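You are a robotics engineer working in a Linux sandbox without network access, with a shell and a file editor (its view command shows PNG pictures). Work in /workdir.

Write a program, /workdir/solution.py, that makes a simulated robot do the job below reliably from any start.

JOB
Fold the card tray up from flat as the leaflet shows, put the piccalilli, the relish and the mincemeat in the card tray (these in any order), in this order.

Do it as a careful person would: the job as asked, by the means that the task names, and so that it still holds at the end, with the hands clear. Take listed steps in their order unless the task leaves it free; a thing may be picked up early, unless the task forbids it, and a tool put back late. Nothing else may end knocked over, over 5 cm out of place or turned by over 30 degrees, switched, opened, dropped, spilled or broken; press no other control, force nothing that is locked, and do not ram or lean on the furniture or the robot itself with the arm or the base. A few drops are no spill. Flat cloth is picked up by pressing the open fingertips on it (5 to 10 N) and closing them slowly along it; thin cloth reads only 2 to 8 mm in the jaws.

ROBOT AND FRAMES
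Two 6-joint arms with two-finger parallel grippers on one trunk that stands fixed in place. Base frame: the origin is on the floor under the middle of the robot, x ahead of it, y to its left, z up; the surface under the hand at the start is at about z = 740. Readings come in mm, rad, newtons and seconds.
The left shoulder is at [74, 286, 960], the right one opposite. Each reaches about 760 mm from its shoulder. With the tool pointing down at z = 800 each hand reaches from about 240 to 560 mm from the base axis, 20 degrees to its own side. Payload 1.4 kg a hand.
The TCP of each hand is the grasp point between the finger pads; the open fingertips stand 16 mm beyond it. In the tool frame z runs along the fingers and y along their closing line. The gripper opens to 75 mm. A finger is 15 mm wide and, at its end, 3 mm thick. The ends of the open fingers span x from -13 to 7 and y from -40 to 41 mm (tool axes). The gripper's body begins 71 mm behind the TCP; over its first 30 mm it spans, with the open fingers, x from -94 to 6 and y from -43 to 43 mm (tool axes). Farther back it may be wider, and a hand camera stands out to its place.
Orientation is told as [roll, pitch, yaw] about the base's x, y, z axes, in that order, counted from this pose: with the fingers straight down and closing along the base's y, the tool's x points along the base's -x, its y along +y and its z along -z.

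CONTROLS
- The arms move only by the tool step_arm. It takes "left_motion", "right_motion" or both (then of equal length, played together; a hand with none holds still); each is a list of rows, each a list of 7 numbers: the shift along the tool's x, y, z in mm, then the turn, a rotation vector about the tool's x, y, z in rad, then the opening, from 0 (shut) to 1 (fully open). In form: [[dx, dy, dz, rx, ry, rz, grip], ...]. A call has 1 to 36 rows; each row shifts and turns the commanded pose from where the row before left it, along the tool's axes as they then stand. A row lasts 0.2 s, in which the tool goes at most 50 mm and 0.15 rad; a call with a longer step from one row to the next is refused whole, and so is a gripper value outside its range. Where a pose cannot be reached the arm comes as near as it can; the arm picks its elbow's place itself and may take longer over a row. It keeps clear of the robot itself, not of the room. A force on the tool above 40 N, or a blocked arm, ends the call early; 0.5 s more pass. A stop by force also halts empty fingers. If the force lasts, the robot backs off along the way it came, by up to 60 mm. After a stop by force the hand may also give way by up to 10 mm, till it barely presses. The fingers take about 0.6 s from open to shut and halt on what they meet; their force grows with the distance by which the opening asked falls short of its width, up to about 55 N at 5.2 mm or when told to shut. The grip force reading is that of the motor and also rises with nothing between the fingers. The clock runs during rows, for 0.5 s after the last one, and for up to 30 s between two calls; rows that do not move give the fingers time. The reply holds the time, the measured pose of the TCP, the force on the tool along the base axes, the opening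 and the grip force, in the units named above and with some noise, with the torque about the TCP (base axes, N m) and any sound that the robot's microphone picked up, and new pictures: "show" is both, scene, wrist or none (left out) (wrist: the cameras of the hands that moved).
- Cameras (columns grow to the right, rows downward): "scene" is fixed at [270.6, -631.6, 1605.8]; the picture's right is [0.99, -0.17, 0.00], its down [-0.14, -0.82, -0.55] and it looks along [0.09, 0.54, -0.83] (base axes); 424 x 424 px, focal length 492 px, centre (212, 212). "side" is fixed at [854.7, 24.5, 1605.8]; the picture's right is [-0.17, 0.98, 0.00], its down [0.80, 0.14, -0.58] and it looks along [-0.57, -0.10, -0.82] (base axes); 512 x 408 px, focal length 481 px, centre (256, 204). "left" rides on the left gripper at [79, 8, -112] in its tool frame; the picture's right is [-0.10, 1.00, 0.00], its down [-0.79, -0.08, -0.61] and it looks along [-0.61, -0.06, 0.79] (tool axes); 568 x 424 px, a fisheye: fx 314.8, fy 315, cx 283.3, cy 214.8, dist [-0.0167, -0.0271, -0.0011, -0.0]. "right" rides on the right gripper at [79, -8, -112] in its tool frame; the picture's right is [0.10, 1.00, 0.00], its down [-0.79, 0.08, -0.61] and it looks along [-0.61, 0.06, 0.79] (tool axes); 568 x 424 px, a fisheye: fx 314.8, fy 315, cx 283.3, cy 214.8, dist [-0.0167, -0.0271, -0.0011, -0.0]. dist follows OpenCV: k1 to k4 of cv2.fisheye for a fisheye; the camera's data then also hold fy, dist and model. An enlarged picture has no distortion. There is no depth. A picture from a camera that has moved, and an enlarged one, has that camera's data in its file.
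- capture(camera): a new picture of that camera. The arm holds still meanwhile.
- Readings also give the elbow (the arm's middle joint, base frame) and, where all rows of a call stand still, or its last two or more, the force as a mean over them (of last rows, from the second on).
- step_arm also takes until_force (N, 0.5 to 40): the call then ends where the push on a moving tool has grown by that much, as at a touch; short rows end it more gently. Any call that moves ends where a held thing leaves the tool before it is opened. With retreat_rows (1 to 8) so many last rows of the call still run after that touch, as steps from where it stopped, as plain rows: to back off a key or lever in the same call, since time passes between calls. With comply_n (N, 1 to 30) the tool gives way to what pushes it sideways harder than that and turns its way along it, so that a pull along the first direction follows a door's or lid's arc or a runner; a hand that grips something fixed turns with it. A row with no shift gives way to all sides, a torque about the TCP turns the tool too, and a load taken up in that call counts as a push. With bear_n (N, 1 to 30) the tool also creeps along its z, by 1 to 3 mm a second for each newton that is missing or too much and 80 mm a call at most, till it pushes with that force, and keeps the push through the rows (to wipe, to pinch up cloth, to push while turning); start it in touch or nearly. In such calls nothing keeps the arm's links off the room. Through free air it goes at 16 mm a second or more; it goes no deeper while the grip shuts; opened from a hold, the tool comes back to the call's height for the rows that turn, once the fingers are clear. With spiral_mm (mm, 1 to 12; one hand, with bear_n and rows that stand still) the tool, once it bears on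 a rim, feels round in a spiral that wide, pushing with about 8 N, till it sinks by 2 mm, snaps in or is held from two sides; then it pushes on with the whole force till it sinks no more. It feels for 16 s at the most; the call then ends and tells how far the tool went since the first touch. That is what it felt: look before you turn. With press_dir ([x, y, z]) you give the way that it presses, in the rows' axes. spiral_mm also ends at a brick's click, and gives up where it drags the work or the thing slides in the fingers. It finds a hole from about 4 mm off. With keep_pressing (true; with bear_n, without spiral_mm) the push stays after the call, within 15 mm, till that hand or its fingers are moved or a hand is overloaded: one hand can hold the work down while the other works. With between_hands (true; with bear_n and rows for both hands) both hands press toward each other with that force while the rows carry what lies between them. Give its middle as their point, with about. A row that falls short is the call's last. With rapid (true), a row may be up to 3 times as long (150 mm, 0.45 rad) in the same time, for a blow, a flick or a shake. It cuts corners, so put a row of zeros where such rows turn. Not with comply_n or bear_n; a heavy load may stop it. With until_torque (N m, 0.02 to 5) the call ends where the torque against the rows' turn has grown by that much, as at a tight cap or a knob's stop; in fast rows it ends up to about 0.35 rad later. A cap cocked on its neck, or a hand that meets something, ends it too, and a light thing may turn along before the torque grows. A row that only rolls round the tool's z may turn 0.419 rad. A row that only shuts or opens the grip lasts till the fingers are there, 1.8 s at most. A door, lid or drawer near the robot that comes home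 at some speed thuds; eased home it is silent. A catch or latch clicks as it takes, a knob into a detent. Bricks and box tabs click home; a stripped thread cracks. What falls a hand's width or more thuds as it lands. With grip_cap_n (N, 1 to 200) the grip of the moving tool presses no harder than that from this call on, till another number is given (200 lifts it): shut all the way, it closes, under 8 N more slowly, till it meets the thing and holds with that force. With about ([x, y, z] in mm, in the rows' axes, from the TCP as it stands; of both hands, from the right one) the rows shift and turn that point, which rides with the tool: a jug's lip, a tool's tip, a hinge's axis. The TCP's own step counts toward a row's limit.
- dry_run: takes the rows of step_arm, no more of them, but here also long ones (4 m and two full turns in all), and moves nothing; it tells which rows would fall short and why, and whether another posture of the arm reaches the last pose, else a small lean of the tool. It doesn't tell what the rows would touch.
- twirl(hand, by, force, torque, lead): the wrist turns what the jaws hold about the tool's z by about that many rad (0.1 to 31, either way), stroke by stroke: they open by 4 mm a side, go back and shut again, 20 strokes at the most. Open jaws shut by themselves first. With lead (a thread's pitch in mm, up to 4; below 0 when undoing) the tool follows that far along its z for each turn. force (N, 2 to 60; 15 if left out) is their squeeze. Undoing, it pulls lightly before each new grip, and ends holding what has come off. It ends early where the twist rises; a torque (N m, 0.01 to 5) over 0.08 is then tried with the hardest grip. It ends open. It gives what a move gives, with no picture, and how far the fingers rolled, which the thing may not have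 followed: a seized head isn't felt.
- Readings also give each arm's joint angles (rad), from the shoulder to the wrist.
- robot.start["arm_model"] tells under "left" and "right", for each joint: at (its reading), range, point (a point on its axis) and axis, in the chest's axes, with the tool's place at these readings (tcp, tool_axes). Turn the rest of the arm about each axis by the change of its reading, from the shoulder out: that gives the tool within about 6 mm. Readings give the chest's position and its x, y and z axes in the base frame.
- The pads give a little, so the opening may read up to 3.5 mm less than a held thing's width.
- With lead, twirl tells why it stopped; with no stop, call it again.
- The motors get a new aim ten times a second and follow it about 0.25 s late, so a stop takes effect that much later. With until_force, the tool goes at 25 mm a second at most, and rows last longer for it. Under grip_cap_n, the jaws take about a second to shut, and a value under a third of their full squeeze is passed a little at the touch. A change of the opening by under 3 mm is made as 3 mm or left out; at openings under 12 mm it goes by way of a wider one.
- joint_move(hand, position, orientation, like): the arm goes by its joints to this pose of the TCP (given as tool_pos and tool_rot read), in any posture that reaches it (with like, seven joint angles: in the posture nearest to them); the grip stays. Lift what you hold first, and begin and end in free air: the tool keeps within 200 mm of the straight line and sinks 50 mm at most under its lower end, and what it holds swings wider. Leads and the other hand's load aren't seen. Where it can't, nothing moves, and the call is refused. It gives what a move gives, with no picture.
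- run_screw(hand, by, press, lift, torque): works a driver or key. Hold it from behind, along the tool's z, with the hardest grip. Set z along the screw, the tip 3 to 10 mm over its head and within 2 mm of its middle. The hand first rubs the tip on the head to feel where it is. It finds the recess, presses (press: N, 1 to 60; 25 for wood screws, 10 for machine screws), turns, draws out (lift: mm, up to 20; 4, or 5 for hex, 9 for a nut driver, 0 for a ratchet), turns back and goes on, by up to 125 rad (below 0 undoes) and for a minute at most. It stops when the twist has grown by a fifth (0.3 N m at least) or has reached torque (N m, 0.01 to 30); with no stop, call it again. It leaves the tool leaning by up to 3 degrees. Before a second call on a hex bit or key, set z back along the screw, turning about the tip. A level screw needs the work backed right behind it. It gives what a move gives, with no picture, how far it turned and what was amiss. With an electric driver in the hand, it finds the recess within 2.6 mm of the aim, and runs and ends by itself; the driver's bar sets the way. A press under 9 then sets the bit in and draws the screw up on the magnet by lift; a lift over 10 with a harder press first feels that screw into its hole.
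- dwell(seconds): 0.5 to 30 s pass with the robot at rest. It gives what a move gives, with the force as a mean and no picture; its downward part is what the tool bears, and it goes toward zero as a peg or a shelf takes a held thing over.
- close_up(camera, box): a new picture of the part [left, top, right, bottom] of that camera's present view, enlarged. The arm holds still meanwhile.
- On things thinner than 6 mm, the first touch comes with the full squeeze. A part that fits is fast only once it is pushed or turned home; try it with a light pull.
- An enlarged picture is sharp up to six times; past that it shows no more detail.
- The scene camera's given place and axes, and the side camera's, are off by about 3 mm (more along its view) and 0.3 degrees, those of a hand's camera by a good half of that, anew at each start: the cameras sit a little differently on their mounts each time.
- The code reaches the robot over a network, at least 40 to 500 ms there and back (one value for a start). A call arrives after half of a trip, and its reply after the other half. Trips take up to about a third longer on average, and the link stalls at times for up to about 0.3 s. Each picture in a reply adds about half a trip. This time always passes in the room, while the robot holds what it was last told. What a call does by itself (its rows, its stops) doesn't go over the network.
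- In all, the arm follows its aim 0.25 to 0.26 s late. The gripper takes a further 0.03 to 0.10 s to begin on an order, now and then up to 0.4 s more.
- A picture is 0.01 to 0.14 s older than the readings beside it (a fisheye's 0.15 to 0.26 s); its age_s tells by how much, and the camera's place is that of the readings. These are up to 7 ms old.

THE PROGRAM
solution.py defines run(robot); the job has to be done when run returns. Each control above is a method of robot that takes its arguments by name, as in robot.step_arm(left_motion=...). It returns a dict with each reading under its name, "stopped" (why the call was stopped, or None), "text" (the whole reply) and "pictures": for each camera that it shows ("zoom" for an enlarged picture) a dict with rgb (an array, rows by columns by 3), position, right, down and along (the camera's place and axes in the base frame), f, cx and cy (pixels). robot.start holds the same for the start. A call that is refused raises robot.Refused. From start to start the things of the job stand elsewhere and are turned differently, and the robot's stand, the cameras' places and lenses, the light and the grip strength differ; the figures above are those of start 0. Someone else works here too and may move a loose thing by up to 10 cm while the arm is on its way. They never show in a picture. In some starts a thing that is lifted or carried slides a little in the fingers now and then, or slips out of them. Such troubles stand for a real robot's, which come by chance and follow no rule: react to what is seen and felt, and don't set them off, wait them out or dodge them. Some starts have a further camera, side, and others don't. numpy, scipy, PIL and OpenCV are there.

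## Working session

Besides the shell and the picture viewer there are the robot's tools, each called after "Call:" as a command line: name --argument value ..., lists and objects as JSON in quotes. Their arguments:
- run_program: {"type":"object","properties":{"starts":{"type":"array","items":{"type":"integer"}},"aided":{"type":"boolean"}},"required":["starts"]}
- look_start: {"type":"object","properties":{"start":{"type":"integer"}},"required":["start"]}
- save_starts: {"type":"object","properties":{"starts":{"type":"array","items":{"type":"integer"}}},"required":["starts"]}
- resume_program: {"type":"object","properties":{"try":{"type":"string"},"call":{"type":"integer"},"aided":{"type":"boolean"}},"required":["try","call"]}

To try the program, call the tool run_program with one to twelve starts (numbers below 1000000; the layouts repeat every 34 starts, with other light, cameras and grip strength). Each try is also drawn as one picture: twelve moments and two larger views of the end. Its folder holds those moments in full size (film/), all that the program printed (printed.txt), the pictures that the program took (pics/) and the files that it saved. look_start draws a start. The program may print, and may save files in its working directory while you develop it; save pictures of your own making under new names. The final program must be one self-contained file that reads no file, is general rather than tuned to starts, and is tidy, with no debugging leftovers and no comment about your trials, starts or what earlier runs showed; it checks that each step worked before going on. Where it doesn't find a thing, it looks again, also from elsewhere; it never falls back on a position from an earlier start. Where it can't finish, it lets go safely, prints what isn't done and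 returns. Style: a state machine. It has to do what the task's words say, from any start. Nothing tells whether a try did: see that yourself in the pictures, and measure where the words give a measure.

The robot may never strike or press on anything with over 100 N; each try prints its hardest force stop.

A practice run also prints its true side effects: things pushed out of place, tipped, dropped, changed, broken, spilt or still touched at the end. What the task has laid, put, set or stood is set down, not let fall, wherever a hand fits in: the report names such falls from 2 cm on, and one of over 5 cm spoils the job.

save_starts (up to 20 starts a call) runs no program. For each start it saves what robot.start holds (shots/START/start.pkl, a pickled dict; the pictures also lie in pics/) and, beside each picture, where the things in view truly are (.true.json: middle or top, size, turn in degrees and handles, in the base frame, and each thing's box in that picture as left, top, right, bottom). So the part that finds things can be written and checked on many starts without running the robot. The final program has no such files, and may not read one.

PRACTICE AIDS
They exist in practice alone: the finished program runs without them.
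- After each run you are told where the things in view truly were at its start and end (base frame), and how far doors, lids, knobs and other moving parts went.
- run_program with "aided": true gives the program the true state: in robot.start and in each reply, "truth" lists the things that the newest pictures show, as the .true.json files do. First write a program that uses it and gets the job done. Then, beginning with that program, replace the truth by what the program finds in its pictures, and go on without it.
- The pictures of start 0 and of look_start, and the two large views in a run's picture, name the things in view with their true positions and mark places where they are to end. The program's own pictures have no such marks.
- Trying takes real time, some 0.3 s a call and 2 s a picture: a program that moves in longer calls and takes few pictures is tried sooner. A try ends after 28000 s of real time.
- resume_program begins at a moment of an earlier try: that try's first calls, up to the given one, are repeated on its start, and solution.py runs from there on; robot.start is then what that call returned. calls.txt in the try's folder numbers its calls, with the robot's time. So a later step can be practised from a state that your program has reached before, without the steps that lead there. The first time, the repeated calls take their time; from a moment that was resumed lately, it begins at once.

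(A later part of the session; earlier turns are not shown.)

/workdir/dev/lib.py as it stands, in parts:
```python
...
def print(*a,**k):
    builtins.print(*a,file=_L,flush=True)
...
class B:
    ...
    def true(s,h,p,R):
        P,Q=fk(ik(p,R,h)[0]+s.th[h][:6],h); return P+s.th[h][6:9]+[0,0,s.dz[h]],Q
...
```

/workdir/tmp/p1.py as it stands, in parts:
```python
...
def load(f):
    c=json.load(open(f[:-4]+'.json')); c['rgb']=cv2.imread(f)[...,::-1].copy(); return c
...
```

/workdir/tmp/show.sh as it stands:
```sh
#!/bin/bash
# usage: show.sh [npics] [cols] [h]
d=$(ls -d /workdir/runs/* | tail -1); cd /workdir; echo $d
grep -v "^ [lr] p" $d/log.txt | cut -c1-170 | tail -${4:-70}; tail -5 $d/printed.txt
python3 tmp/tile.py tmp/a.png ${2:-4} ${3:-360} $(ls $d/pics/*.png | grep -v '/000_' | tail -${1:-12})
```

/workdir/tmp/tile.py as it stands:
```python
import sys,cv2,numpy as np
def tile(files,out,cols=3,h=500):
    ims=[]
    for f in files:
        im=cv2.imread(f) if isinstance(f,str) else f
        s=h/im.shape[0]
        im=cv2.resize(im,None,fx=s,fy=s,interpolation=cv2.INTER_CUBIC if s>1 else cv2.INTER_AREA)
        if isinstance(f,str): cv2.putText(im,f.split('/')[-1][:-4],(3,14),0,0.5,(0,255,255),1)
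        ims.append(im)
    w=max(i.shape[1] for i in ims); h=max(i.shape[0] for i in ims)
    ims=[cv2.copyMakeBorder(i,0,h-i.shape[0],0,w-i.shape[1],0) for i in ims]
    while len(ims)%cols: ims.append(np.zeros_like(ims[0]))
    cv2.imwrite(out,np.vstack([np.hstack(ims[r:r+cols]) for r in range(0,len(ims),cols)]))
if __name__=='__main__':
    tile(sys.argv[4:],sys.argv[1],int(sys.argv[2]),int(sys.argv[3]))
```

Call:
run_program --starts '[2]' --aided true

```text
start 2: the program ran to its end; ended at 78 s after 33 calls; force stops 0; side effects: fete tray is still touched; picture: runs/012_start2/film.png
truly, at the start (base frame, mm): card tray middle [433.0, -54.0, 741.0], turned 94.0 degrees; piccalilli middle [446.0, 307.0, 775.0], turned -116.0 degrees; card tray inside top [429.0, -54.0, 743.0], turned 94.0 degrees; relish middle [494.0, -391.0, 775.0], turned -99.0 degrees; mincemeat middle [315.0, -364.0, 775.0], turned -59.0 degrees; card tray right back ear middle [345.0, 75.0, 741.0], turned to -0.0 degrees (shut 90.0, open 0.0); card tray back wall middle [353.0, -60.0, 741.0], turned to -0.0 degrees (shut 90.0, open 0.0); card tray right outer wall middle [424.0, 83.0, 741.0], turned to 0.0 degrees (shut 90.0, open 0.0); card tray right wall top middle [422.0, 110.0, 741.0], turned to -0.0 degrees (shut 90.0, open 0.0); card tray right inner wall middle [420.0, 137.0, 741.0], turned to -0.0 degrees (shut 90.0, open 0.0); card tray left back ear middle [363.0, -194.0, 741.0], turned to 0.0 degrees (shut 90.0, open 0.0); card tray left inner wall middle [446.0, -245.0, 741.0], turned to -0.0 degrees (shut 90.0, open 0.0); card tray right front ear middle [503.0, 85.0, 741.0], turned to 0.0 degrees (shut 90.0, open 0.0); card tray left wall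 top middle [445.0, -219.0, 741.0], turned to -0.0 degrees (shut 90.0, open 0.0); card tray left outer wall middle [443.0, -191.0, 741.0], turned to 0.0 degrees (shut 90.0, open 0.0); card tray front wall middle [514.0, -49.0, 741.0], turned to -0.0 degrees (shut 90.0, open 0.0)
truly, at the end (base frame, mm): card tray middle [444.0, -48.0, 741.0], turned 88.0 degrees; piccalilli middle [446.0, 307.0, 775.0], turned -116.0 degrees; card tray inside top [440.0, -48.0, 743.0], turned 88.0 degrees; relish middle [494.0, -391.0, 775.0], turned -99.0 degrees; mincemeat middle [315.0, -364.0, 775.0], turned -59.0 degrees; card tray back wall middle [364.0, -45.0, 741.0], turned to -0.0 degrees (shut 90.0, open 0.0); card tray front wall middle [525.0, -51.0, 742.0], turned to 0.0 degrees (shut 90.0, open 0.0); card tray left outer wall middle [440.0, -185.0, 742.0], turned to 0.0 degrees (shut 90.0, open 0.0); card tray left front ear middle [519.0, -185.0, 742.0], turned to 0.0 degrees (shut 90.0, open 0.0); card tray right back ear middle [370.0, 89.0, 742.0], turned to 0.0 degrees (shut 90.0, open 0.0); card tray left wall top middle [439.0, -213.0, 742.0], turned to -0.0 degrees (shut 90.0, open 0.0); card tray left back ear middle [360.0, -179.0, 742.0], turned to 0.0 degrees (shut 90.0, open 0.0); card tray left inner wall middle [438.0, -239.0, 742.0], turned to -0.0 degrees (shut 90.0, open 0.0); card tray right outer wall middle [449.0, 90.0, 742.0], turned to 0.0 degrees (shut 90.0, open 0.0); card tray right wall top middle [450.0, 117.0, 742.0], turned to -0.0 degrees (shut 90.0, open 0.0); card tray right inner wall middle [451.0, 144.0, 742.0], turned to -0.0 degrees (shut 90.0, open 0.0)
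truly, parts that move: card tray right back ear turns from 90 (shut) to 0 (open) degrees: -0 at the start, -0 to -0 on the way, 0 at the end; card tray back wall turns from 90 (shut) to 0 (open) degrees: -0 at the start, -0 to -0 on the way, -0 at the end; card tray right outer wall turns from 90 (shut) to 0 (open) degrees: 0 at the start, 0 to 0 on the way, 0 at the end; card tray right wall top turns from 90 (shut) to 0 (open) degrees: -0 at the start, -0 to -0 on the way, -0 at the end; card tray right inner wall turns from 90 (shut) to 0 (open) degrees: -0 at the start, -0 to -0 on the way, -0 at the end; card tray left back ear turns from 90 (shut) to 0 (open) degrees: 0 at the start, 0 to 0 on the way, 0 at the end; card tray left inner wall turns from 90 (shut) to 0 (open) degrees: -0 at the start, -0 to -0 on the way, -0 at the end; card tray right front ear turns from 90 (shut) to 0 (open) degrees: 0 at the start, 0 to 0 on the way, 0 at the end
```

```bash
/workdir/tmp/show.sh 18 6 230
```

```text
/workdir/runs/012_start2
touch r p [ 28.4 -49.5   1.3] e [-1.6  0.5 10.3] ea 1.3 F [-4.3 -4.7 14.1] w 0.0 
touch l p [-112.2   55.9    0.1] e [-0.2  0.9  7.1] ea 0.6 F [-3.5  4.3 16.2] w 68.8 
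pre l p [-87.8  57.8   0.5] e [-10.8   2.8   1.5] ea 2.6 F [ 0.6 -3.9  7.6] w 66.5 
a12.5 l p [-80.1  57.1   7.1] e [-4.2  2.1 -2.4] ea 0.9 F [ 0.7 -0.8 -2.2] w 66.2 
  ==  {} [12.4  5.1  1. ] 88.0 0
a25 l p [-73.7  53.7  17.4] e [-1.2 -1.3 -1.1] ea 0.6 F [ 2.1 -4.5 -3.3] w 66.2 
  ==  {} [12.4  5.1  1. ] 88.0 0
  == released {} [12.4  5.1  1. ] 88.0 0
pre l p [-87.9  58.1   0.8] e [-10.9   3.1   1.8] ea 2.7 F [-4.8  4.1  3.8] w 66.5 
a22.5 l p [-74.7  54.6  15.5] e [-1.4 -0.4 -1.3] ea 0.2 F [-0.6 -2.6 -1.8] w 66.2 
  ==  {} [12.4  5.1  1. ] 88.0 0
a45 l p [-63.2  55.   29.8] e [-0.4  0.  -0.3] ea 0.3 F [ 0.8 -1.1 -1.8] w 66.2 
  ==  {} [12.4  5.1  1. ] 88.0 0
  == released {} [12.4  5.1  1. ] 88.0 0
pre l p [-87.6  58.7   0.5] e [-10.6   3.7   1.5] ea 2.6 F [-7.1  4.5  4.1] w 66.5 
a32.5 l p [-70.5  54.6  22.7] e [-1.1 -0.4 -0.7] ea 0.5 F [-0.4  0.2 -2. ] w 66.2 
  ==  {} [12.4  5.1  1. ] 88.0 0
a65 l p [-48.9  54.2  41.3] e [ 0.1 -0.8  1.6] ea 0.4 F [-1.8  3.3  1.3] w 66.2 
  ==  {} [12.4  5.1  1. ] 88.0 0
  == released {} [12.4  5.1  1. ] 88.0 0
  ==  {} [11.4  5.2  1. ] 88.0 0
```

View /workdir/tmp/a.png

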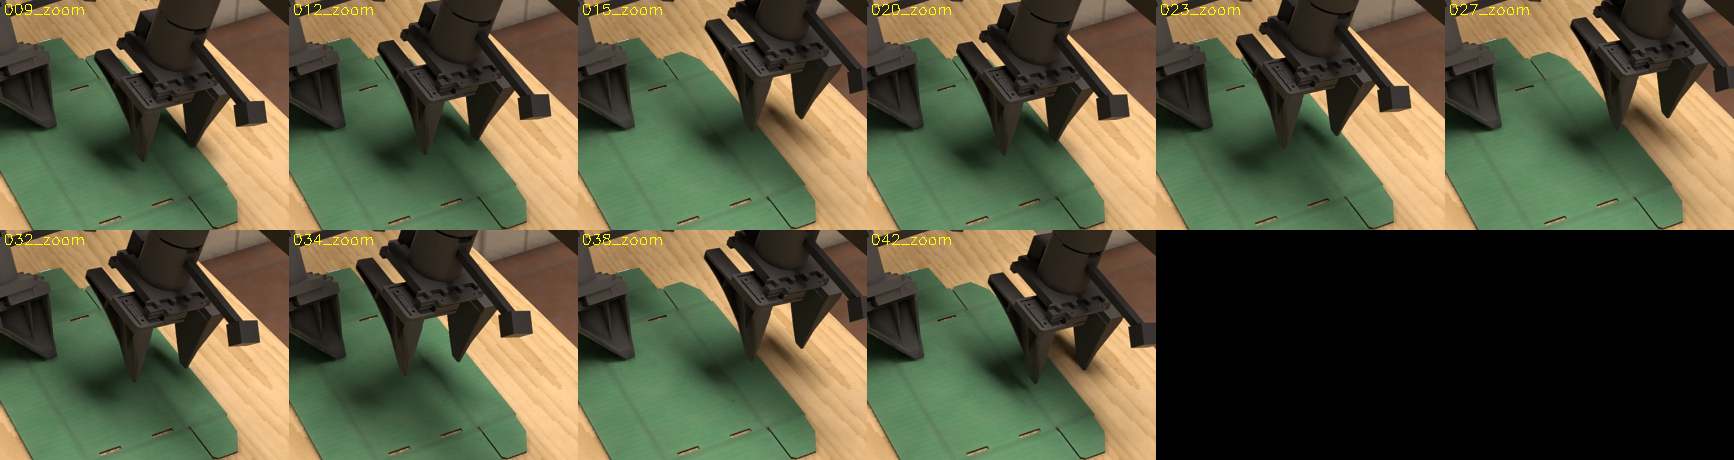

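```bash
cd /workdir; ls; ls dev tmp runs
```

```text
dev
pics
runs
shots
solution.py
start0
tmp
dev:
cal16.py
cal2.py
e1.py
e2.py
e3.py
e4.py
e5.py
e6.py
lib.py
vis.py

runs:
003_start0
004_start19
005_start16
006_start16
006_start2
007_start16
008_start16
009_start16
010_start16
011_start2
012_start2

tmp:
a.png
fing.py
geo.py
kin.py
m0.png
m1.png
m2.png
mkcal.py
mont.py
p1.py
p2.py
p3.py
p4.py
show.sh
tile.py
tips.py
top.py
```

```bash
cd /workdir; cat dev/lib.py; echo ------; cat dev/e6.py; echo -----; cat dev/cal2.py; echo ----; cat dev/vis.py; cat tmp/show.sh
```

```text
import numpy as np, cv2, pickle, builtins
from scipy.spatial.transform import Rotation as Rot
np.set_printoptions(precision=1,suppress=True,linewidth=170)
_L=open('log.txt','w')
def print(*a,**k):
    builtins.print(*a,file=_L,flush=True)
R0=np.diag([-1.,1.,-1.])
A=lambda *x:np.array(x,float)
def rv(v): return cv2.Rodrigues(np.array(v,float))[0]
def rx(d): return rv([np.radians(d),0,0])
def ry(d): return rv([0,np.radians(d),0])
def rz(d): return rv([0,0,np.radians(d)])
def logr(R): return Rot.from_matrix(R).as_rotvec()
def pose(r,h): return np.array(r[h+'_tool_pos'],float),Rot.from_euler('xyz',r[h+'_tool_rot']).as_matrix()@R0
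SIDE={'left':1,'right':-1}
LO=np.array([-2.58,-1.536,0.035,-1.536,-1.536,-2.059]);HI=np.array([2.58,2.059,3.054,1.536,1.536,2.059])
FORE=np.hypot(60,245);BEND=np.arctan2(60,245)
def fk(q,h):
    a,b,c=q[1],q[1]+q[2]-BEND,q[1]+q[2]+q[3]
    r=20+264*np.sin(a)+FORE*np.sin(b)+74*np.sin(c); z=960+264*np.cos(a)+FORE*np.cos(b)+74*np.cos(c)
    R=rv([0,0,q[0]])@rv([0,c,0])@rv([q[4],0,0])@rv([0,0,q[5]])
    return A(60+r*np.cos(q[0]),300*SIDE[h]+r*np.sin(q[0]),z)+R@[44,0,166.3],R
def ik(p,R,h):
    w=p-R@[44,0,166.3]-[60,300*SIDE[h],960]; q0=np.arctan2(w[1],w[0]); M=rv([0,0,-q0])@R
    q4=np.arcsin(np.clip(-M[1,2],-1,1)); c=np.arctan2(M[0,2],M[2,2])%(2*np.pi); q5=np.arctan2(M[1,0],M[1,1])
    r=np.hypot(w[0],w[1])-20-74*np.sin(c); z=w[2]-74*np.cos(c); d=np.hypot(r,z)
    e=np.arccos(np.clip((d*d-264**2-FORE**2)/(2*264*FORE),-1,1)); a=np.arctan2(r,z)-np.arctan2(FORE*np.sin(e),264+FORE*np.cos(e))
    q=A(q0,a,e+BEND,c-a-e-BEND,q4,q5)
    return q,min((q-LO).min(),(HI-q).min(),(264+FORE-d)/100)
def proj(P,c):
    q=(np.asarray(P,float)-np.array(c['position']))@np.array([c['right'],c['down'],c['along']]).T
    if c.get('model')=='fisheye':
        r=np.hypot(q[...,0],q[...,1])+1e-9; t=np.arctan2(r,q[...,2]); k=c['dist']
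        d=t*(1+k[0]*t**2+k[1]*t**4+k[2]*t**6+k[3]*t**8)/r
        return np.stack([c['cx']+c['f']*q[...,0]*d,c['cy']+c['fy']*q[...,1]*d],-1)
    return np.stack([c['cx']+c['f']*q[...,0]/q[...,2],c['cy']+c['f']*q[...,1]/q[...,2]],-1)
def mount(h):
    s=SIDE[h]
    return A(79,8*s,-112),Rot.from_matrix([[-0.0975*s,-0.7867,-0.6096],[0.9952,-0.077*s,-0.0597*s],[0,-0.6125,0.7904]]).as_matrix()
class B:
    def __init__(s,robot,cal=None):
        s.robot=robot; s.r=robot.start; s.cmd={h:pose(s.r,h) for h in SIDE}
        s.g={h:min(1,s.r[h+'_width']/75) for h in SIDE}; s.truth={}; s.th=cal or {h:np.zeros(15) for h in SIDE}
        s.note(s.r); s.C=A(0,0,740); s.T=np.eye(3); s.cams=dict(robot.start['pictures']); s.dz={h:0 for h in SIDE}
    def frame(s):
        t=s.truth['card tray']; s.C=A(*t['centre'][:2],740); s.T=rz(t['yaw']%180-90); s.flip=t['yaw']>0
    def note(s,r):
        if 'left_tool_pos' in r: s.r=r
        for x in r.get('truth') or []: s.truth[x['name']]=x
    def true(s,h,p,R):
        P,Q=fk(ik(p,R,h)[0]+s.th[h][:6],h); return P+s.th[h][6:9]+[0,0,s.dz[h]],Q
    def read(s,h,P,Q):
        q,m=ik(P-s.th[h][6:9]-[0,0,s.dz[h]],Q,h)
        if m<0.02: print('   LIMIT',h,P,np.degrees(q),round(m,2))
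        return fk(q-s.th[h][:6],h)
    def now(s,h,tip=(0,0,16),cmd=False):
        P,Q=s.true(h,*(s.cmd[h] if cmd else pose(s.r,h))); return s.T.T@(P+Q@tip-s.C),s.T.T@Q
    def rows(s,h,ways,step):
        """ways: (tip position in tray frame, R in tray frame, grip, min rows, tool point)"""
        p,R=s.cmd[h]; g=s.g[h]; out=[]; P,Q=s.true(h,p,R)
        for w in ways:
            w=list(w)+[None]*5; tip=A(0,0,16) if w[4] is None else A(*w[4]); G=g if w[2] is None else w[2]
            t0=P+Q@tip; t1=t0 if w[0] is None else s.C+s.T@A(*w[0]); Q1=Q if w[1] is None else s.T@w[1]; a=logr(Q.T@Q1)
            n=int(max(w[3] or 1,np.ceil(np.linalg.norm(t1-t0)/step),np.ceil(np.linalg.norm(a)/.12)))
            for k in range(1,n+1):
                Qk=Q@rv(a*k/n); Pk=t0+(t1-t0)*k/n-Qk@tip; p1,R1=s.read(h,Pk,Qk)
                out.append(([float(x) for x in(*(R.T@(p1-p)),*logr(R.T@R1),g+(G-g)*k/n)],p1,R1)); p,R=p1,R1
            P,Q,g=Pk,Qk,G
        return out
    def go(s,left=None,right=None,step=30,tag='',**kw):
        rows={h:s.rows(h,w,step) for h,w in(('left',left),('right',right)) if w}
        n=max(map(len,rows.values()))
        for h,v in rows.items(): v+=[([0,0,0,0,0,0,v[-1][0][6]],*v[-1][1:])]*(n-len(v))
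        for i in range(0,n,36):
            k=dict(kw)
            if i+36<n: k.pop('show',None)
            r=s.robot.step_arm(**{h+'_motion':[x[0] for x in v[i:i+36]] for h,v in rows.items()},**k); s.note(r)
            if r['stopped']: break
        for h,v in rows.items():
            s.cmd[h]=v[-1][1:]; s.g[h]=v[-1][0][6]
            tip=(left if h=='left' else right)[-1]; tip=tip[4] if len(tip)>4 and tip[4] is not None else (0,0,16)
            p,R=s.now(h,tip); c,Q=s.now(h,tip,cmd=True)
            print(tag,h[0],'p',p,'e',p-c,'ea',round(np.degrees(np.linalg.norm(logr(R@Q.T))),1),'F',s.T.T@r[h+'_wrist_force'],'w',r[h+'_width'],(r['stopped'] or '')[:70])
            if r['stopped'] or 'bear_n' in kw: s.cmd[h]=pose(r,h)
        x=[l for l in r['text'].split('\n') if not l.startswith(('t:','left_','right_','chest','left joints','right joints','stopped'))]
        if x: print('  TEXT',x)
        return r
    def zoom(s,cam='side',at=(0,0,20),half=230,tag=''):
        c=s.cams[cam]; P=s.C+s.T@A(*at); m=proj(P,c); w=half*c['f']/np.linalg.norm(P-c['position']); H,W=c['rgb'].shape[:2]
        r=s.robot.close_up(camera=cam,box=[int(max(0,m[0]-w)),int(max(0,m[1]-w)),int(min(W,m[0]+w)),int(min(H,m[1]+w))]); s.note(r)
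        t=s.truth['card tray']
        print('  ==',tag,{''.join(w[0] for w in n.split()[2:]):round(x['now']) for n,x in s.truth.items() if 'now' in x and abs(x['now'])>.5},s.T.T@(t['centre']-s.C),t['yaw'],t['tilt'])
        return r
def touch(b,h,x,y,R,g,tip,z0,depth=9):
    b.go(**{h:[((x,y,z0+40),R,g,1,tip),((x,y,z0+8),R,g,3,tip),((x,y,z0-depth),R,g,6,tip)]},tag='touch')
    return b.now(h,tip)[0][2]
def cs(a): return np.cos(np.radians(a)),np.sin(np.radians(a))
def ang(b,n):
    if b.flip: n=' '.join({'front':'back','back':'front','left':'right','right':'left'}.get(w,w) for w in n.split())
    return b.truth['card tray '+n]['now']
------
def run(robot):
    b=B(robot,CAL); b.frame(); b.dz={'left':3,'right':5}
    RH=rx(25)@R0; RL=rx(-10)@ry(-12)@rz(-90)@R0; g=.9; tip=(0,-37.5*g,16); Y=55
    b.go(left=[((-112,Y,120),RL,g,1,tip)],right=[((30,-50,120),RH,0)])
    touch(b,'right',30,-50,RH,0,(0,0,16),3,12)
    z=touch(b,'left',-112,Y,RL,g,tip,0,7); b.dz['left']+=-z-.5
    cam='side'
    for top in (25,45,65,90,120,150):
        a0=ang(b,'front wall'); d=min(20,48.5*cs(a0)[1])
        def at(a,pre): c,s=cs(a); return ((-56.5-48.5*c+pre,Y,48.5*s-d-pre*.15*min(1,s/max(c,.1))),RL,g,1,tip)
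        b.go(left=[((-112,Y,max(0,48.5*cs(a0)[1]-d)-1),RL,g,3,tip)])
        if d<8:
            if top>70: break
            b.go(left=[((-105+28,Y,-1),RL,g,8,tip)],tag='pre')
            for a in (top/2,top):
                b.go(left=[at(x,28) for x in np.linspace(a0,a,8)],tag=f'a{a}'); b.zoom(cam,(-60,0,20),130); a0=a
            b.go(left=[at(top,-3),at(top,-25)])
        else:
            def at(a): c,s=cs(a); return ((-56.5-32*c-2*s,Y,max(1,32*s+1.5)),RL,.7,1,(0,-26,16))
            b.go(left=[at(x) for x in np.arange(max(0,a0-35),top+9,8)],tag=f'a{top}'); b.zoom(cam,(-60,0,20),130)
            b.go(left=[at(x) for x in np.arange(top,20,-15)])
        b.go(left=[((-120,Y,30),RL,g,3,tip)]); b.zoom(cam,(-60,0,20),130,'released')
    robot.dwell(seconds=25); b.zoom(cam,(-60,0,20),130)
-----
CAL={h:np.array(v) for h,v in {'left': [-0.01, 0.0072, -0.0037, 0.1093, -0.0281, 0.0005, 23.1062, -0.5155, -6.6707, 0.5209, 0.6525, -2.9151, -0.0001, -0.0043, -0.0002], 'right': [-0.0024, -0.0048, 0.0145, -0.0756, -0.0034, 0.0028, -14.6687, -0.3514, -2.1094, 0.9548, -0.7604, -5.3515, -0.0013, -0.0019, 0.0002]}.items()}
----
from scipy import ndimage as ndi
from scipy.optimize import least_squares
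QUART=[(0,105),(110,105),(110,102.5),(137,101),(162,87),(162,64),(158,60),None,(161.3,58.3),(161.3,54),(214.2,51.3),(214.2,41),None,(214.2,19),(214.2,0)]
def outline(step=5):
    P=[];N=[]
    for su in(1,-1):
        for sv in(1,-1):
            for a,b in zip(QUART,QUART[1:]):
                if a is None or b is None: continue
                a=np.array(a,float);b=np.array(b,float);L=np.linalg.norm(b-a)
                if L<8: continue
                d=(b-a)/L;n=np.array([-d[1],d[0]])
                for t in np.linspace(3,L-3,int(L/step)):
                    P.append([*((a+d*t)*[su,sv]),1]);N.append([*(n*[su,sv]),0])
    return np.array(P),np.array(N)
OP,ON=outline()
def greenness(rgb):
    f=rgb.astype(np.float32)
    return (f[...,1]-f[...,0])/(f[...,1]+f[...,0]+12)
def camT(c,x,pivot=None):
    R=rv(x[3:]); p=np.array(c['position'],float); pv=p if pivot is None else pivot
    d=dict(c); d['position']=pv+R@(p-pv)+x[:3]
    for k in('right','down','along'): d[k]=R@np.array(c[k])
    return d
def samp(im,m): return ndi.map_coordinates(im,[m[...,1]-.5,m[...,0]-.5],order=1,cval=np.nan)
def edges(c,P,N,reach):
    f=c['rgb'].astype(np.float32); G=f[...,1]-f[...,0]; g=greenness(c['rgb'])
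    m=proj(P,c); t=proj(P+np.cross([0,0,1],N),c)-m; n=np.stack([t[:,1],-t[:,0]],1); n/=np.linalg.norm(n,axis=1)[:,None]
    n*=np.sign(((proj(P+N,c)-m)*n).sum(1))[:,None]
    s=np.arange(-reach-3,reach+3.01,.5); pts=m[:,None]+s[None,:,None]*n[:,None]
    v=samp(G,pts); w=samp(g,pts)
    d=v[:,2:-10]*0
    ok=(w[:,:-12]>.06)&(w[:,12:]<-.04)
    d=np.nan_to_num(v[:,4:-8]-v[:,8:-4])*ok
    k=d.argmax(1); i=np.arange(len(k)); good=(d[i,k]>3)&(k>0)&(k<d.shape[1]-1); k=np.clip(k,1,d.shape[1]-2)
    a,b,e=d[i,k-1],d[i,k],d[i,k+1]; off=s[6+k]+.5*np.clip(.5*(a-e)/(a-2*b+e-1e-6),-1,1)
    return m+off[:,None]*n,n,good
def pnp(c,centre,yaw,pivot,x0=None):
    P=OP@rz(yaw).T+centre; N=ON@rz(yaw).T; x=np.zeros(6) if x0 is None else x0
    for reach in(40,25,12,6,3,3):
        e,n,ok=edges(camT(c,x,pivot),P,N,reach)
        f=lambda x:np.r_[((proj(P[ok],camT(c,x,pivot))-e[ok])*n[ok]).sum(1),x[:3]/20,x[3:]/.1]
        x=least_squares(f,x,loss='cauchy',f_scale=max(.5,reach/6),x_scale=[1,1,1,.005,.005,.005]).x
    r=f(x)[:-6]
    return x,ok.sum(),np.median(np.abs(r))
#!/bin/bash
# usage: show.sh [npics] [cols] [h]
d=$(ls -d /workdir/runs/* | tail -1); cd /workdir; echo $d
grep -v "^ [lr] p" $d/log.txt | cut -c1-170 | tail -${4:-70}; tail -5 $d/printed.txt
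python3 tmp/tile.py tmp/a.png ${2:-4} ${3:-360} $(ls $d/pics/*.png | grep -v '/000_' | tail -${1:-12})
```

View /workdir/start0/pics/000_side.png

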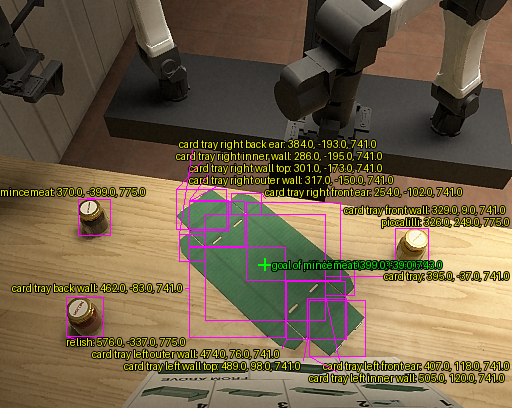

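View /workdir/start0/pics/000_scene.png

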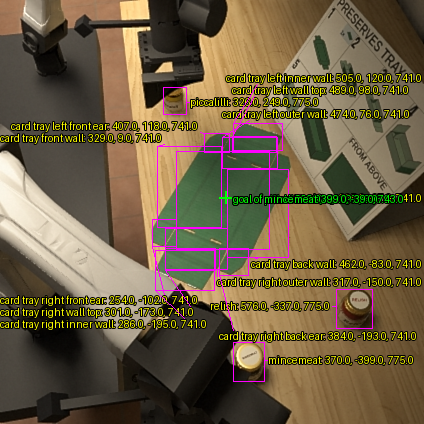

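```bash
cd /workdir; ls runs/012_start2 runs/012_start2/*/ | head -60; cat shots/2/pics/000_side.true.json | python3 -c "
import json,sys
d=json.load(sys.stdin)
for x in (d if isinstance(d,list) else d.get('things',d)): print(x)
"; cat runs/012_start2/printed.txt; cat runs/012_start2/log.txt | cut -c1-170
```

```text
runs/012_start2:
calls.txt
film
film.png
log.txt
pics
printed.txt
solution.py

runs/012_start2/film/:
00_0s.png
01_7s.png
02_14s.png
03_19s.png
04_25s.png
05_30s.png
06_30s.png
07_36s.png
08_43s.png
09_50s.png
10_77s.png
11_78s.png

runs/012_start2/pics/:
000_left.json
000_left.png
000_right.json
000_right.png
000_scene.json
000_scene.png
000_side.json
000_side.png
009_zoom.json
009_zoom.png
012_zoom.json
012_zoom.png
015_zoom.json
015_zoom.png
020_zoom.json
020_zoom.png
023_zoom.json
023_zoom.png
027_zoom.json
027_zoom.png
032_zoom.json
032_zoom.png
034_zoom.json
034_zoom.png
038_zoom.json
038_zoom.png
042_zoom.json
042_zoom.png
{'name': 'card tray', 'centre': [433.0, -54.0, 741.0], 'size': [226.0, 113.0, 3.0], 'yaw': 94.0, 'tilt': 0, 'foot_top_z': [740.0, 743.0], 'box': [195, 186, 301, 270]}
{'name': 'piccalilli', 'centre': [446.0, 307.0, 775.0], 'size': [52.0, 52.0, 70.0], 'yaw': -116.0, 'tilt': 0, 'foot_top_z': [740.0, 810.0], 'box': [327, 326, 364, 380]}
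{'name': 'card tray inside', 'top': [429.0, -54.0, 743.0], 'size': [182.0, 86.0], 'yaw': 94.0}
{'name': 'relish', 'centre': [494.0, -391.0, 775.0], 'size': [52.0, 52.0, 70.0], 'yaw': -99.0, 'tilt': 0, 'foot_top_z': [740.0, 810.0], 'box': [147, 121, 171, 156]}
{'name': 'mincemeat', 'centre': [315.0, -364.0, 775.0], 'size': [52.0, 52.0, 70.0], 'yaw': -59.0, 'tilt': 0, 'foot_top_z': [740.0, 810.0], 'box': [221, 109, 243, 143]}
{'name': 'card tray right back ear', 'centre': [345.0, 75.0, 741.0], 'handles': [[348.0, 95.0, 741.0]], 'moves': 'turns', 'axis': [1.0, 0.07, 0.0], 'pivot': [345.0, 50.0, 741.0], 'now': -0.0, 'shut_open': [90.0, 0.0], 'box': [301, 238, 329, 262]}
{'name': 'card tray back wall', 'centre': [353.0, -60.0, 741.0], 'moves': 'turns', 'axis': [-0.07, 1.0, 0.0], 'pivot': [377.0, -58.0, 741.0], 'now': -0.0, 'shut_open': [90.0, 0.0], 'box': [243, 180, 320, 247]}
{'name': 'card tray right outer wall', 'centre': [424.0, 83.0, 741.0], 'moves': 'turns', 'axis': [1.0, 0.07, 0.0], 'pivot': [426.0, 59.0, 741.0], 'now': 0.0, 'shut_open': [90.0, 0.0], 'box': [250, 247, 317, 288]}
{'name': 'card tray right wall top', 'centre': [422.0, 110.0, 741.0], 'moves': 'turns', 'axis': [1.0, 0.07, 0.0], 'pivot': [422.0, 107.0, 741.0], 'now': -0.0, 'shut_open': [90.0, 0.0], 'box': [266, 263, 317, 288]}
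{'name': 'card tray right inner wall', 'centre': [420.0, 137.0, 741.0], 'handles': [[419.0, 153.0, 741.0]], 'moves': 'turns', 'axis': [1.0, 0.07, 0.0], 'pivot': [422.0, 114.0, 741.0], 'now': -0.0, 'shut_open': [90.0, 0.0], 'box': [267, 266, 331, 306]}
{'name': 'card tray left back ear', 'centre': [363.0, -194.0, 741.0], 'handles': [[369.0, -213.0, 741.0]], 'moves': 'turns', 'axis': [-1.0, -0.07, 0.0], 'pivot': [360.0, -169.0, 741.0], 'now': 0.0, 'shut_open': [90.0, 0.0], 'box': [233, 171, 260, 187]}
{'name': 'card tray left inner wall', 'centre': [446.0, -245.0, 741.0], 'handles': [[447.0, -261.0, 741.0]], 'moves': 'turns', 'axis': [-1.0, -0.07, 0.0], 'pivot': [445.0, -222.0, 741.0], 'now': -0.0, 'shut_open': [90.0, 0.0], 'box': [177, 165, 227, 189]}
{'name': 'card tray right front ear', 'centre': [503.0, 85.0, 741.0], 'handles': [[498.0, 105.0, 741.0]], 'moves': 'turns', 'axis': [1.0, 0.07, 0.0], 'pivot': [507.0, 61.0, 741.0], 'now': 0.0, 'shut_open': [90.0, 0.0], 'box': [227, 269, 262, 294]}
{'name': 'card tray left wall top', 'centre': [445.0, -219.0, 741.0], 'moves': 'turns', 'axis': [-1.0, -0.07, 0.0], 'pivot': [444.0, -215.0, 741.0], 'now': -0.0, 'shut_open': [90.0, 0.0], 'box': [185, 174, 229, 191]}
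{'name': 'card tray left outer wall', 'centre': [443.0, -191.0, 741.0], 'moves': 'turns', 'axis': [-1.0, -0.07, 0.0], 'pivot': [441.0, -167.0, 741.0], 'now': 0.0, 'shut_open': [90.0, 0.0], 'box': [184, 175, 241, 204]}
{'name': 'card tray front wall', 'centre': [514.0, -49.0, 741.0], 'moves': 'turns', 'axis': [0.07, -1.0, 0.0], 'pivot': [490.0, -50.0, 741.0], 'now': -0.0, 'shut_open': [90.0, 0.0], 'box': [175, 204, 249, 280]}
 l p [-111.7   55.6  120.1] e [0.3 0.6 0.1] ea 0.6 F [-0.1  0.4  0.7] w 69.0 
 r p [ 27.9 -51.1 120.3] e [-2.1 -1.1  0.3] ea 0.4 F [-5.7 -1.2 -0.6] w 0.0 
touch r p [ 28.4 -49.5   1.3] e [-1.6  0.5 10.3] ea 1.3 F [-4.3 -4.7 14.1] w 0.0 
touch l p [-112.2   55.9    0.1] e [-0.2  0.9  7.1] ea 0.6 F [-3.5  4.3 16.2] w 68.8 
 l p [-112.1   55.3    1.4] e [-0.1  0.3  2.4] ea 0.4 F [ 1.7 -2.7  3.9] w 69.0 
pre l p [-87.8  57.8   0.5] e [-10.8   2.8   1.5] ea 2.6 F [ 0.6 -3.9  7.6] w 66.5 
a12.5 l p [-80.1  57.1   7.1] e [-4.2  2.1 -2.4] ea 0.9 F [ 0.7 -0.8 -2.2] w 66.2 
  ==  {} [12.4  5.1  1. ] 88.0 0
a25 l p [-73.7  53.7  17.4] e [-1.2 -1.3 -1.1] ea 0.6 F [ 2.1 -4.5 -3.3] w 66.2 
  ==  {} [12.4  5.1  1. ] 88.0 0
 l p [-126.7   56.7   21.8] e [-1.3  1.7 -0.4] ea 0.6 F [ 2.3 -5.  -1.5] w 66.2 
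 l p [-120.3   54.6   28.7] e [-0.3 -0.4 -1.3] ea 0.2 F [-0.4  0.5 -1.6] w 66.2 
  == released {} [12.4  5.1  1. ] 88.0 0
 l p [-113.2   55.3    1. ] e [-1.2  0.3  2. ] ea 0.3 F [-1.7  1.1  5.1] w 66.2 
pre l p [-87.9  58.1   0.8] e [-10.9   3.1   1.8] ea 2.7 F [-4.8  4.1  3.8] w 66.5 
a22.5 l p [-74.7  54.6  15.5] e [-1.4 -0.4 -1.3] ea 0.2 F [-0.6 -2.6 -1.8] w 66.2 
  ==  {} [12.4  5.1  1. ] 88.0 0
a45 l p [-63.2  55.   29.8] e [-0.4  0.  -0.3] ea 0.3 F [ 0.8 -1.1 -1.8] w 66.2 
  ==  {} [12.4  5.1  1. ] 88.0 0
 l p [-116.8   56.    37. ] e [-1.   1.  -1.1] ea 0.6 F [ 3.3 -5.5 -2.3] w 66.2 
 l p [-119.8   55.    31.2] e [ 0.2 -0.   1.2] ea 0.3 F [1.  1.8 2.3] w 66.2 
  == released {} [12.4  5.1  1. ] 88.0 0
 l p [-112.4   55.8    1.1] e [-0.4  0.8  2.1] ea 0.4 F [-3.   3.8  4.8] w 66.2 
pre l p [-87.6  58.7   0.5] e [-10.6   3.7   1.5] ea 2.6 F [-7.1  4.5  4.1] w 66.5 
a32.5 l p [-70.5  54.6  22.7] e [-1.1 -0.4 -0.7] ea 0.5 F [-0.4  0.2 -2. ] w 66.2 
  ==  {} [12.4  5.1  1. ] 88.0 0
a65 l p [-48.9  54.2  41.3] e [ 0.1 -0.8  1.6] ea 0.4 F [-1.8  3.3  1.3] w 66.2 
  ==  {} [12.4  5.1  1. ] 88.0 0
 l p [-102.6   57.3   47. ] e [-0.6  2.3 -0.7] ea 0.6 F [ 3.8 -5.2 -1.4] w 66.2 
 l p [-120.3   55.9   31.3] e [-0.3  0.9  1.3] ea 0.3 F [ 2.1 -2.7  0.5] w 66.2 
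  == released {} [12.4  5.1  1. ] 88.0 0
 l p [-113.3   56.     0.9] e [-1.3  1.   1.9] ea 0.5 F [-3.5  3.6  3.5] w 66.2 
  ==  {} [11.4  5.2  1. ] 88.0 0
```

```bash
cd /workdir; cat tmp/mont.py | head -20; python3 -c "
import sys; sys.path.insert(0,'tmp')
import json,glob
for i in range(34):
    d={}
    for f in glob.glob(f'shots/{i}/pics/*.true.json'):
        j=json.load(open(f))
        for x in (j if isinstance(j,list) else j.get('things',j)): d[x['name']]=x
    t=d['card tray']
    print(i,t['centre'][:2],t['yaw']%180,[ [int(v) for v in d[n]['centre'][:2]] for n in ('piccalilli','relish','mincemeat') if n in d])
"; cat dev/cal16.py; python3 -c "
import pickle
s=pickle.load(open('shots/16/start.pkl','rb'))
print(s['text'][:1500]); print(s.keys())"
```

```text
import pickle,json,numpy as np,cv2,glob
def things(i):
    d={}
    for f in glob.glob(f'shots/{i}/pics/*.true.json'):
        for t in json.load(open(f))['things']: d[t['name']]=t
    return d
if __name__=='__main__':
  ims=[]
  for i in range(34):
    s=pickle.load(open(f'shots/{i}/start.pkl','rb'))
    d=things(i)
    print(i,list(s['pictures']),[ (n[:10],d[n]['centre'],d[n]['size'],d[n]['yaw']) if n=='card tray' else (n[:3],d[n]['centre'][:2],d[n]['size'][1:]) for n in ['card tray','piccalilli','relish','mincemeat'] if n in d], [n for n in d if not n.startswith('card tray') and n not in ('piccalilli','relish','mincemeat')])
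    im=s['pictures']['scene']['rgb'].copy()
    im=cv2.resize(im,(424,424))
    cv2.putText(im,str(i),(5,25),0,1,(255,255,0),2)
    ims.append(im)
  while len(ims)%12: ims.append(np.zeros_like(ims[0]))
  for k in range(3):
    m=np.vstack([np.hstack(ims[k*12+r*4:k*12+r*4+4]) for r in range(3)])
    cv2.imwrite(f'tmp/m{k}.png',m[...,::-1])
0 [395.0, -37.0] 55.0 [[326, 249], [576, -337], [370, -399]]
1 [371.0, -20.0] 58.0 [[398, 399], [539, -308], [387, -218]]
2 [433.0, -54.0] 94.0 [[446, 307], [494, -391], [315, -364]]
3 [407.0, -47.0] 63.0 [[292, 281], [509, -283], [345, -414]]
4 [415.0, 38.0] 77.0 [[291, 277], [406, -294], [557, -221]]
5 [495.0, 38.0] 105.0 [[405, 299], [681, -352], [564, -259]]
6 [386.0, 81.0] 90.0 [[496, 335], [310, -312], [446, -203]]
7 [489.0, 8.0] 110.0 [[404, 315], [466, -335], [591, -222]]
8 [430.0, -57.0] 73.0 [[395, 297], [466, -304], [604, -58]]
9 [369.0, 62.0] 53.0 [[257, 307], [551, -177], [238, -311]]
10 [447.0, 20.0] 126.0 [[243, 166], [286, -263], [443, -343]]
11 [463.0, 48.0] 119.0 [[284, 295], [431, -182], [298, 12]]
12 [378.0, -101.0] 103.0 [[501, 297], [516, -432], [557, -246]]
13 [489.0, 95.0] 69.0 [[385, 507], [442, -268], [499, -165]]
14 [495.0, 14.0] 88.0 [[547, 377], [422, -319], [342, -86]]
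15 [364.0, 186.0] 124.0 [[487, 487], [367, -184], [515, -238]]
16 [423.0, -80.0] 92.0 [[611, 129], [663, -196], [625, 16]]
17 [482.0, 108.0] 57.0 [[419, 367], [641, -281], [575, -166]]
18 [497.0, 160.0] 87.0 [[455, 423], [353, -164], [487, -117]]
19 [361.0, 47.0] 83.0 [[249, 272], [277, -186], [601, -155]]
20 [475.0, 140.0] 116.0 [[316, 347], [468, -218], [315, -243]]
21 [389.0, 172.0] 117.0 [[359, 447], [359, -104], [591, -245]]
22 [498.0, -112.0] 59.0 [[431, 278], [559, -408], [401, -348]]
23 [403.0, 84.0] 69.0 [[288, 485], [315, -172], [311, -270]]
24 [491.0, -94.0] 96.0 [[312, 157], [342, -372], [574, -359]]
25 [398.0, -71.0] 67.0 [[462, 370], [427, -290], [513, -359]]
26 [457.0, 208.0] 69.0 [[436, 487], [488, -236], [482, -129]]
27 [378.0, -46.0] 79.0 [[507, 216], [385, -366], [526, -313]]
28 [466.0, 85.0] 86.0 [[349, 247], [541, -318], [608, -169]]
29 [521.0, 32.0] 101.0 [[423, 466], [687, -186], [461, -227]]
30 [502.0, 97.0] 32.0 [[459, 375], [571, -283], [450, -145]]
31 [319.0, 95.0] 64.0 [[496, 385], [467, -141], [476, 13]]
32 [471.0, -13.0] 87.0 [[434, 292], [545, -265], [580, -426]]
33 [526.0, 78.0] 83.0 [[442, 331], [490, -299], [686, -191]]
CAL={h:np.array(v) for h,v in {'left': [0.002, 0.0141, -0.0162, -0.0837, 0.0215, 0.0417, -21.5089, 2.5511, -1.264, 0.8548, -1.4027, 0.5463, -0.0009, -0.0022, 0.0006], 'right': [0.0035, -0.0123, 0.0153, 0.0802, 0.0257, 0.0078, 21.0742, 2.9002, -7.923, 3.4606, 1.2762, -3.7366, -0.0015, -0.003, -0.0004]}.items()}
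t: 0.0
left_tool_pos: [253.7, 98.9, 1022.1]
left_tool_rot: [0.0, 0.005, -0.006]
left_wrist_force: [-0.9, 1.2, -0.5]
left_wrist_torque: [0.0, 0.01, 0.01]
left_width: 75.0
left_grip_force: 0.1
left_joint angles: [0.702, 0.166, 0.0, 1.478, 1.501, 1.567, 0.696]
left_elbow: [108.9, 258.9, 1219.9]
right_tool_pos: [353.4, -177.5, 952.9]
right_tool_rot: [0.009, -0.005, 0.004]
right_wrist_force: [-0.6, 0.3, -0.7]
right_wrist_torque: [-0.03, 0.03, 0.0]
right_width: 75.0
right_grip_force: 0.0
right_joint angles: [0.346, 0.33, 0.0, 1.546, 1.258, 1.564, 0.342]
right_elbow: [159.0, -264.1, 1210.2]
chest position: [0.1, -0.1, 959.8]
chest axes: [[1.0, -0.0002, 0.0], [0.0002, 1.0, 0.0], [0.0, 0.0, 1.0]]
dict_keys(['stopped', 'text', 't', 'left_tool_pos', 'left_tool_rot', 'left_wrist_force', 'left_wrist_torque', 'left_width', 'left_grip_force', 'left_joint angles', 'left_elbow', 'right_tool_pos', 'right_tool_rot', 'right_wrist_force', 'right_wrist_torque', 'right_width', 'right_grip_force', 'right_joint angles', 'right_elbow', 'chest position', 'chest axes', 'pictures', 'arm_model'])
```

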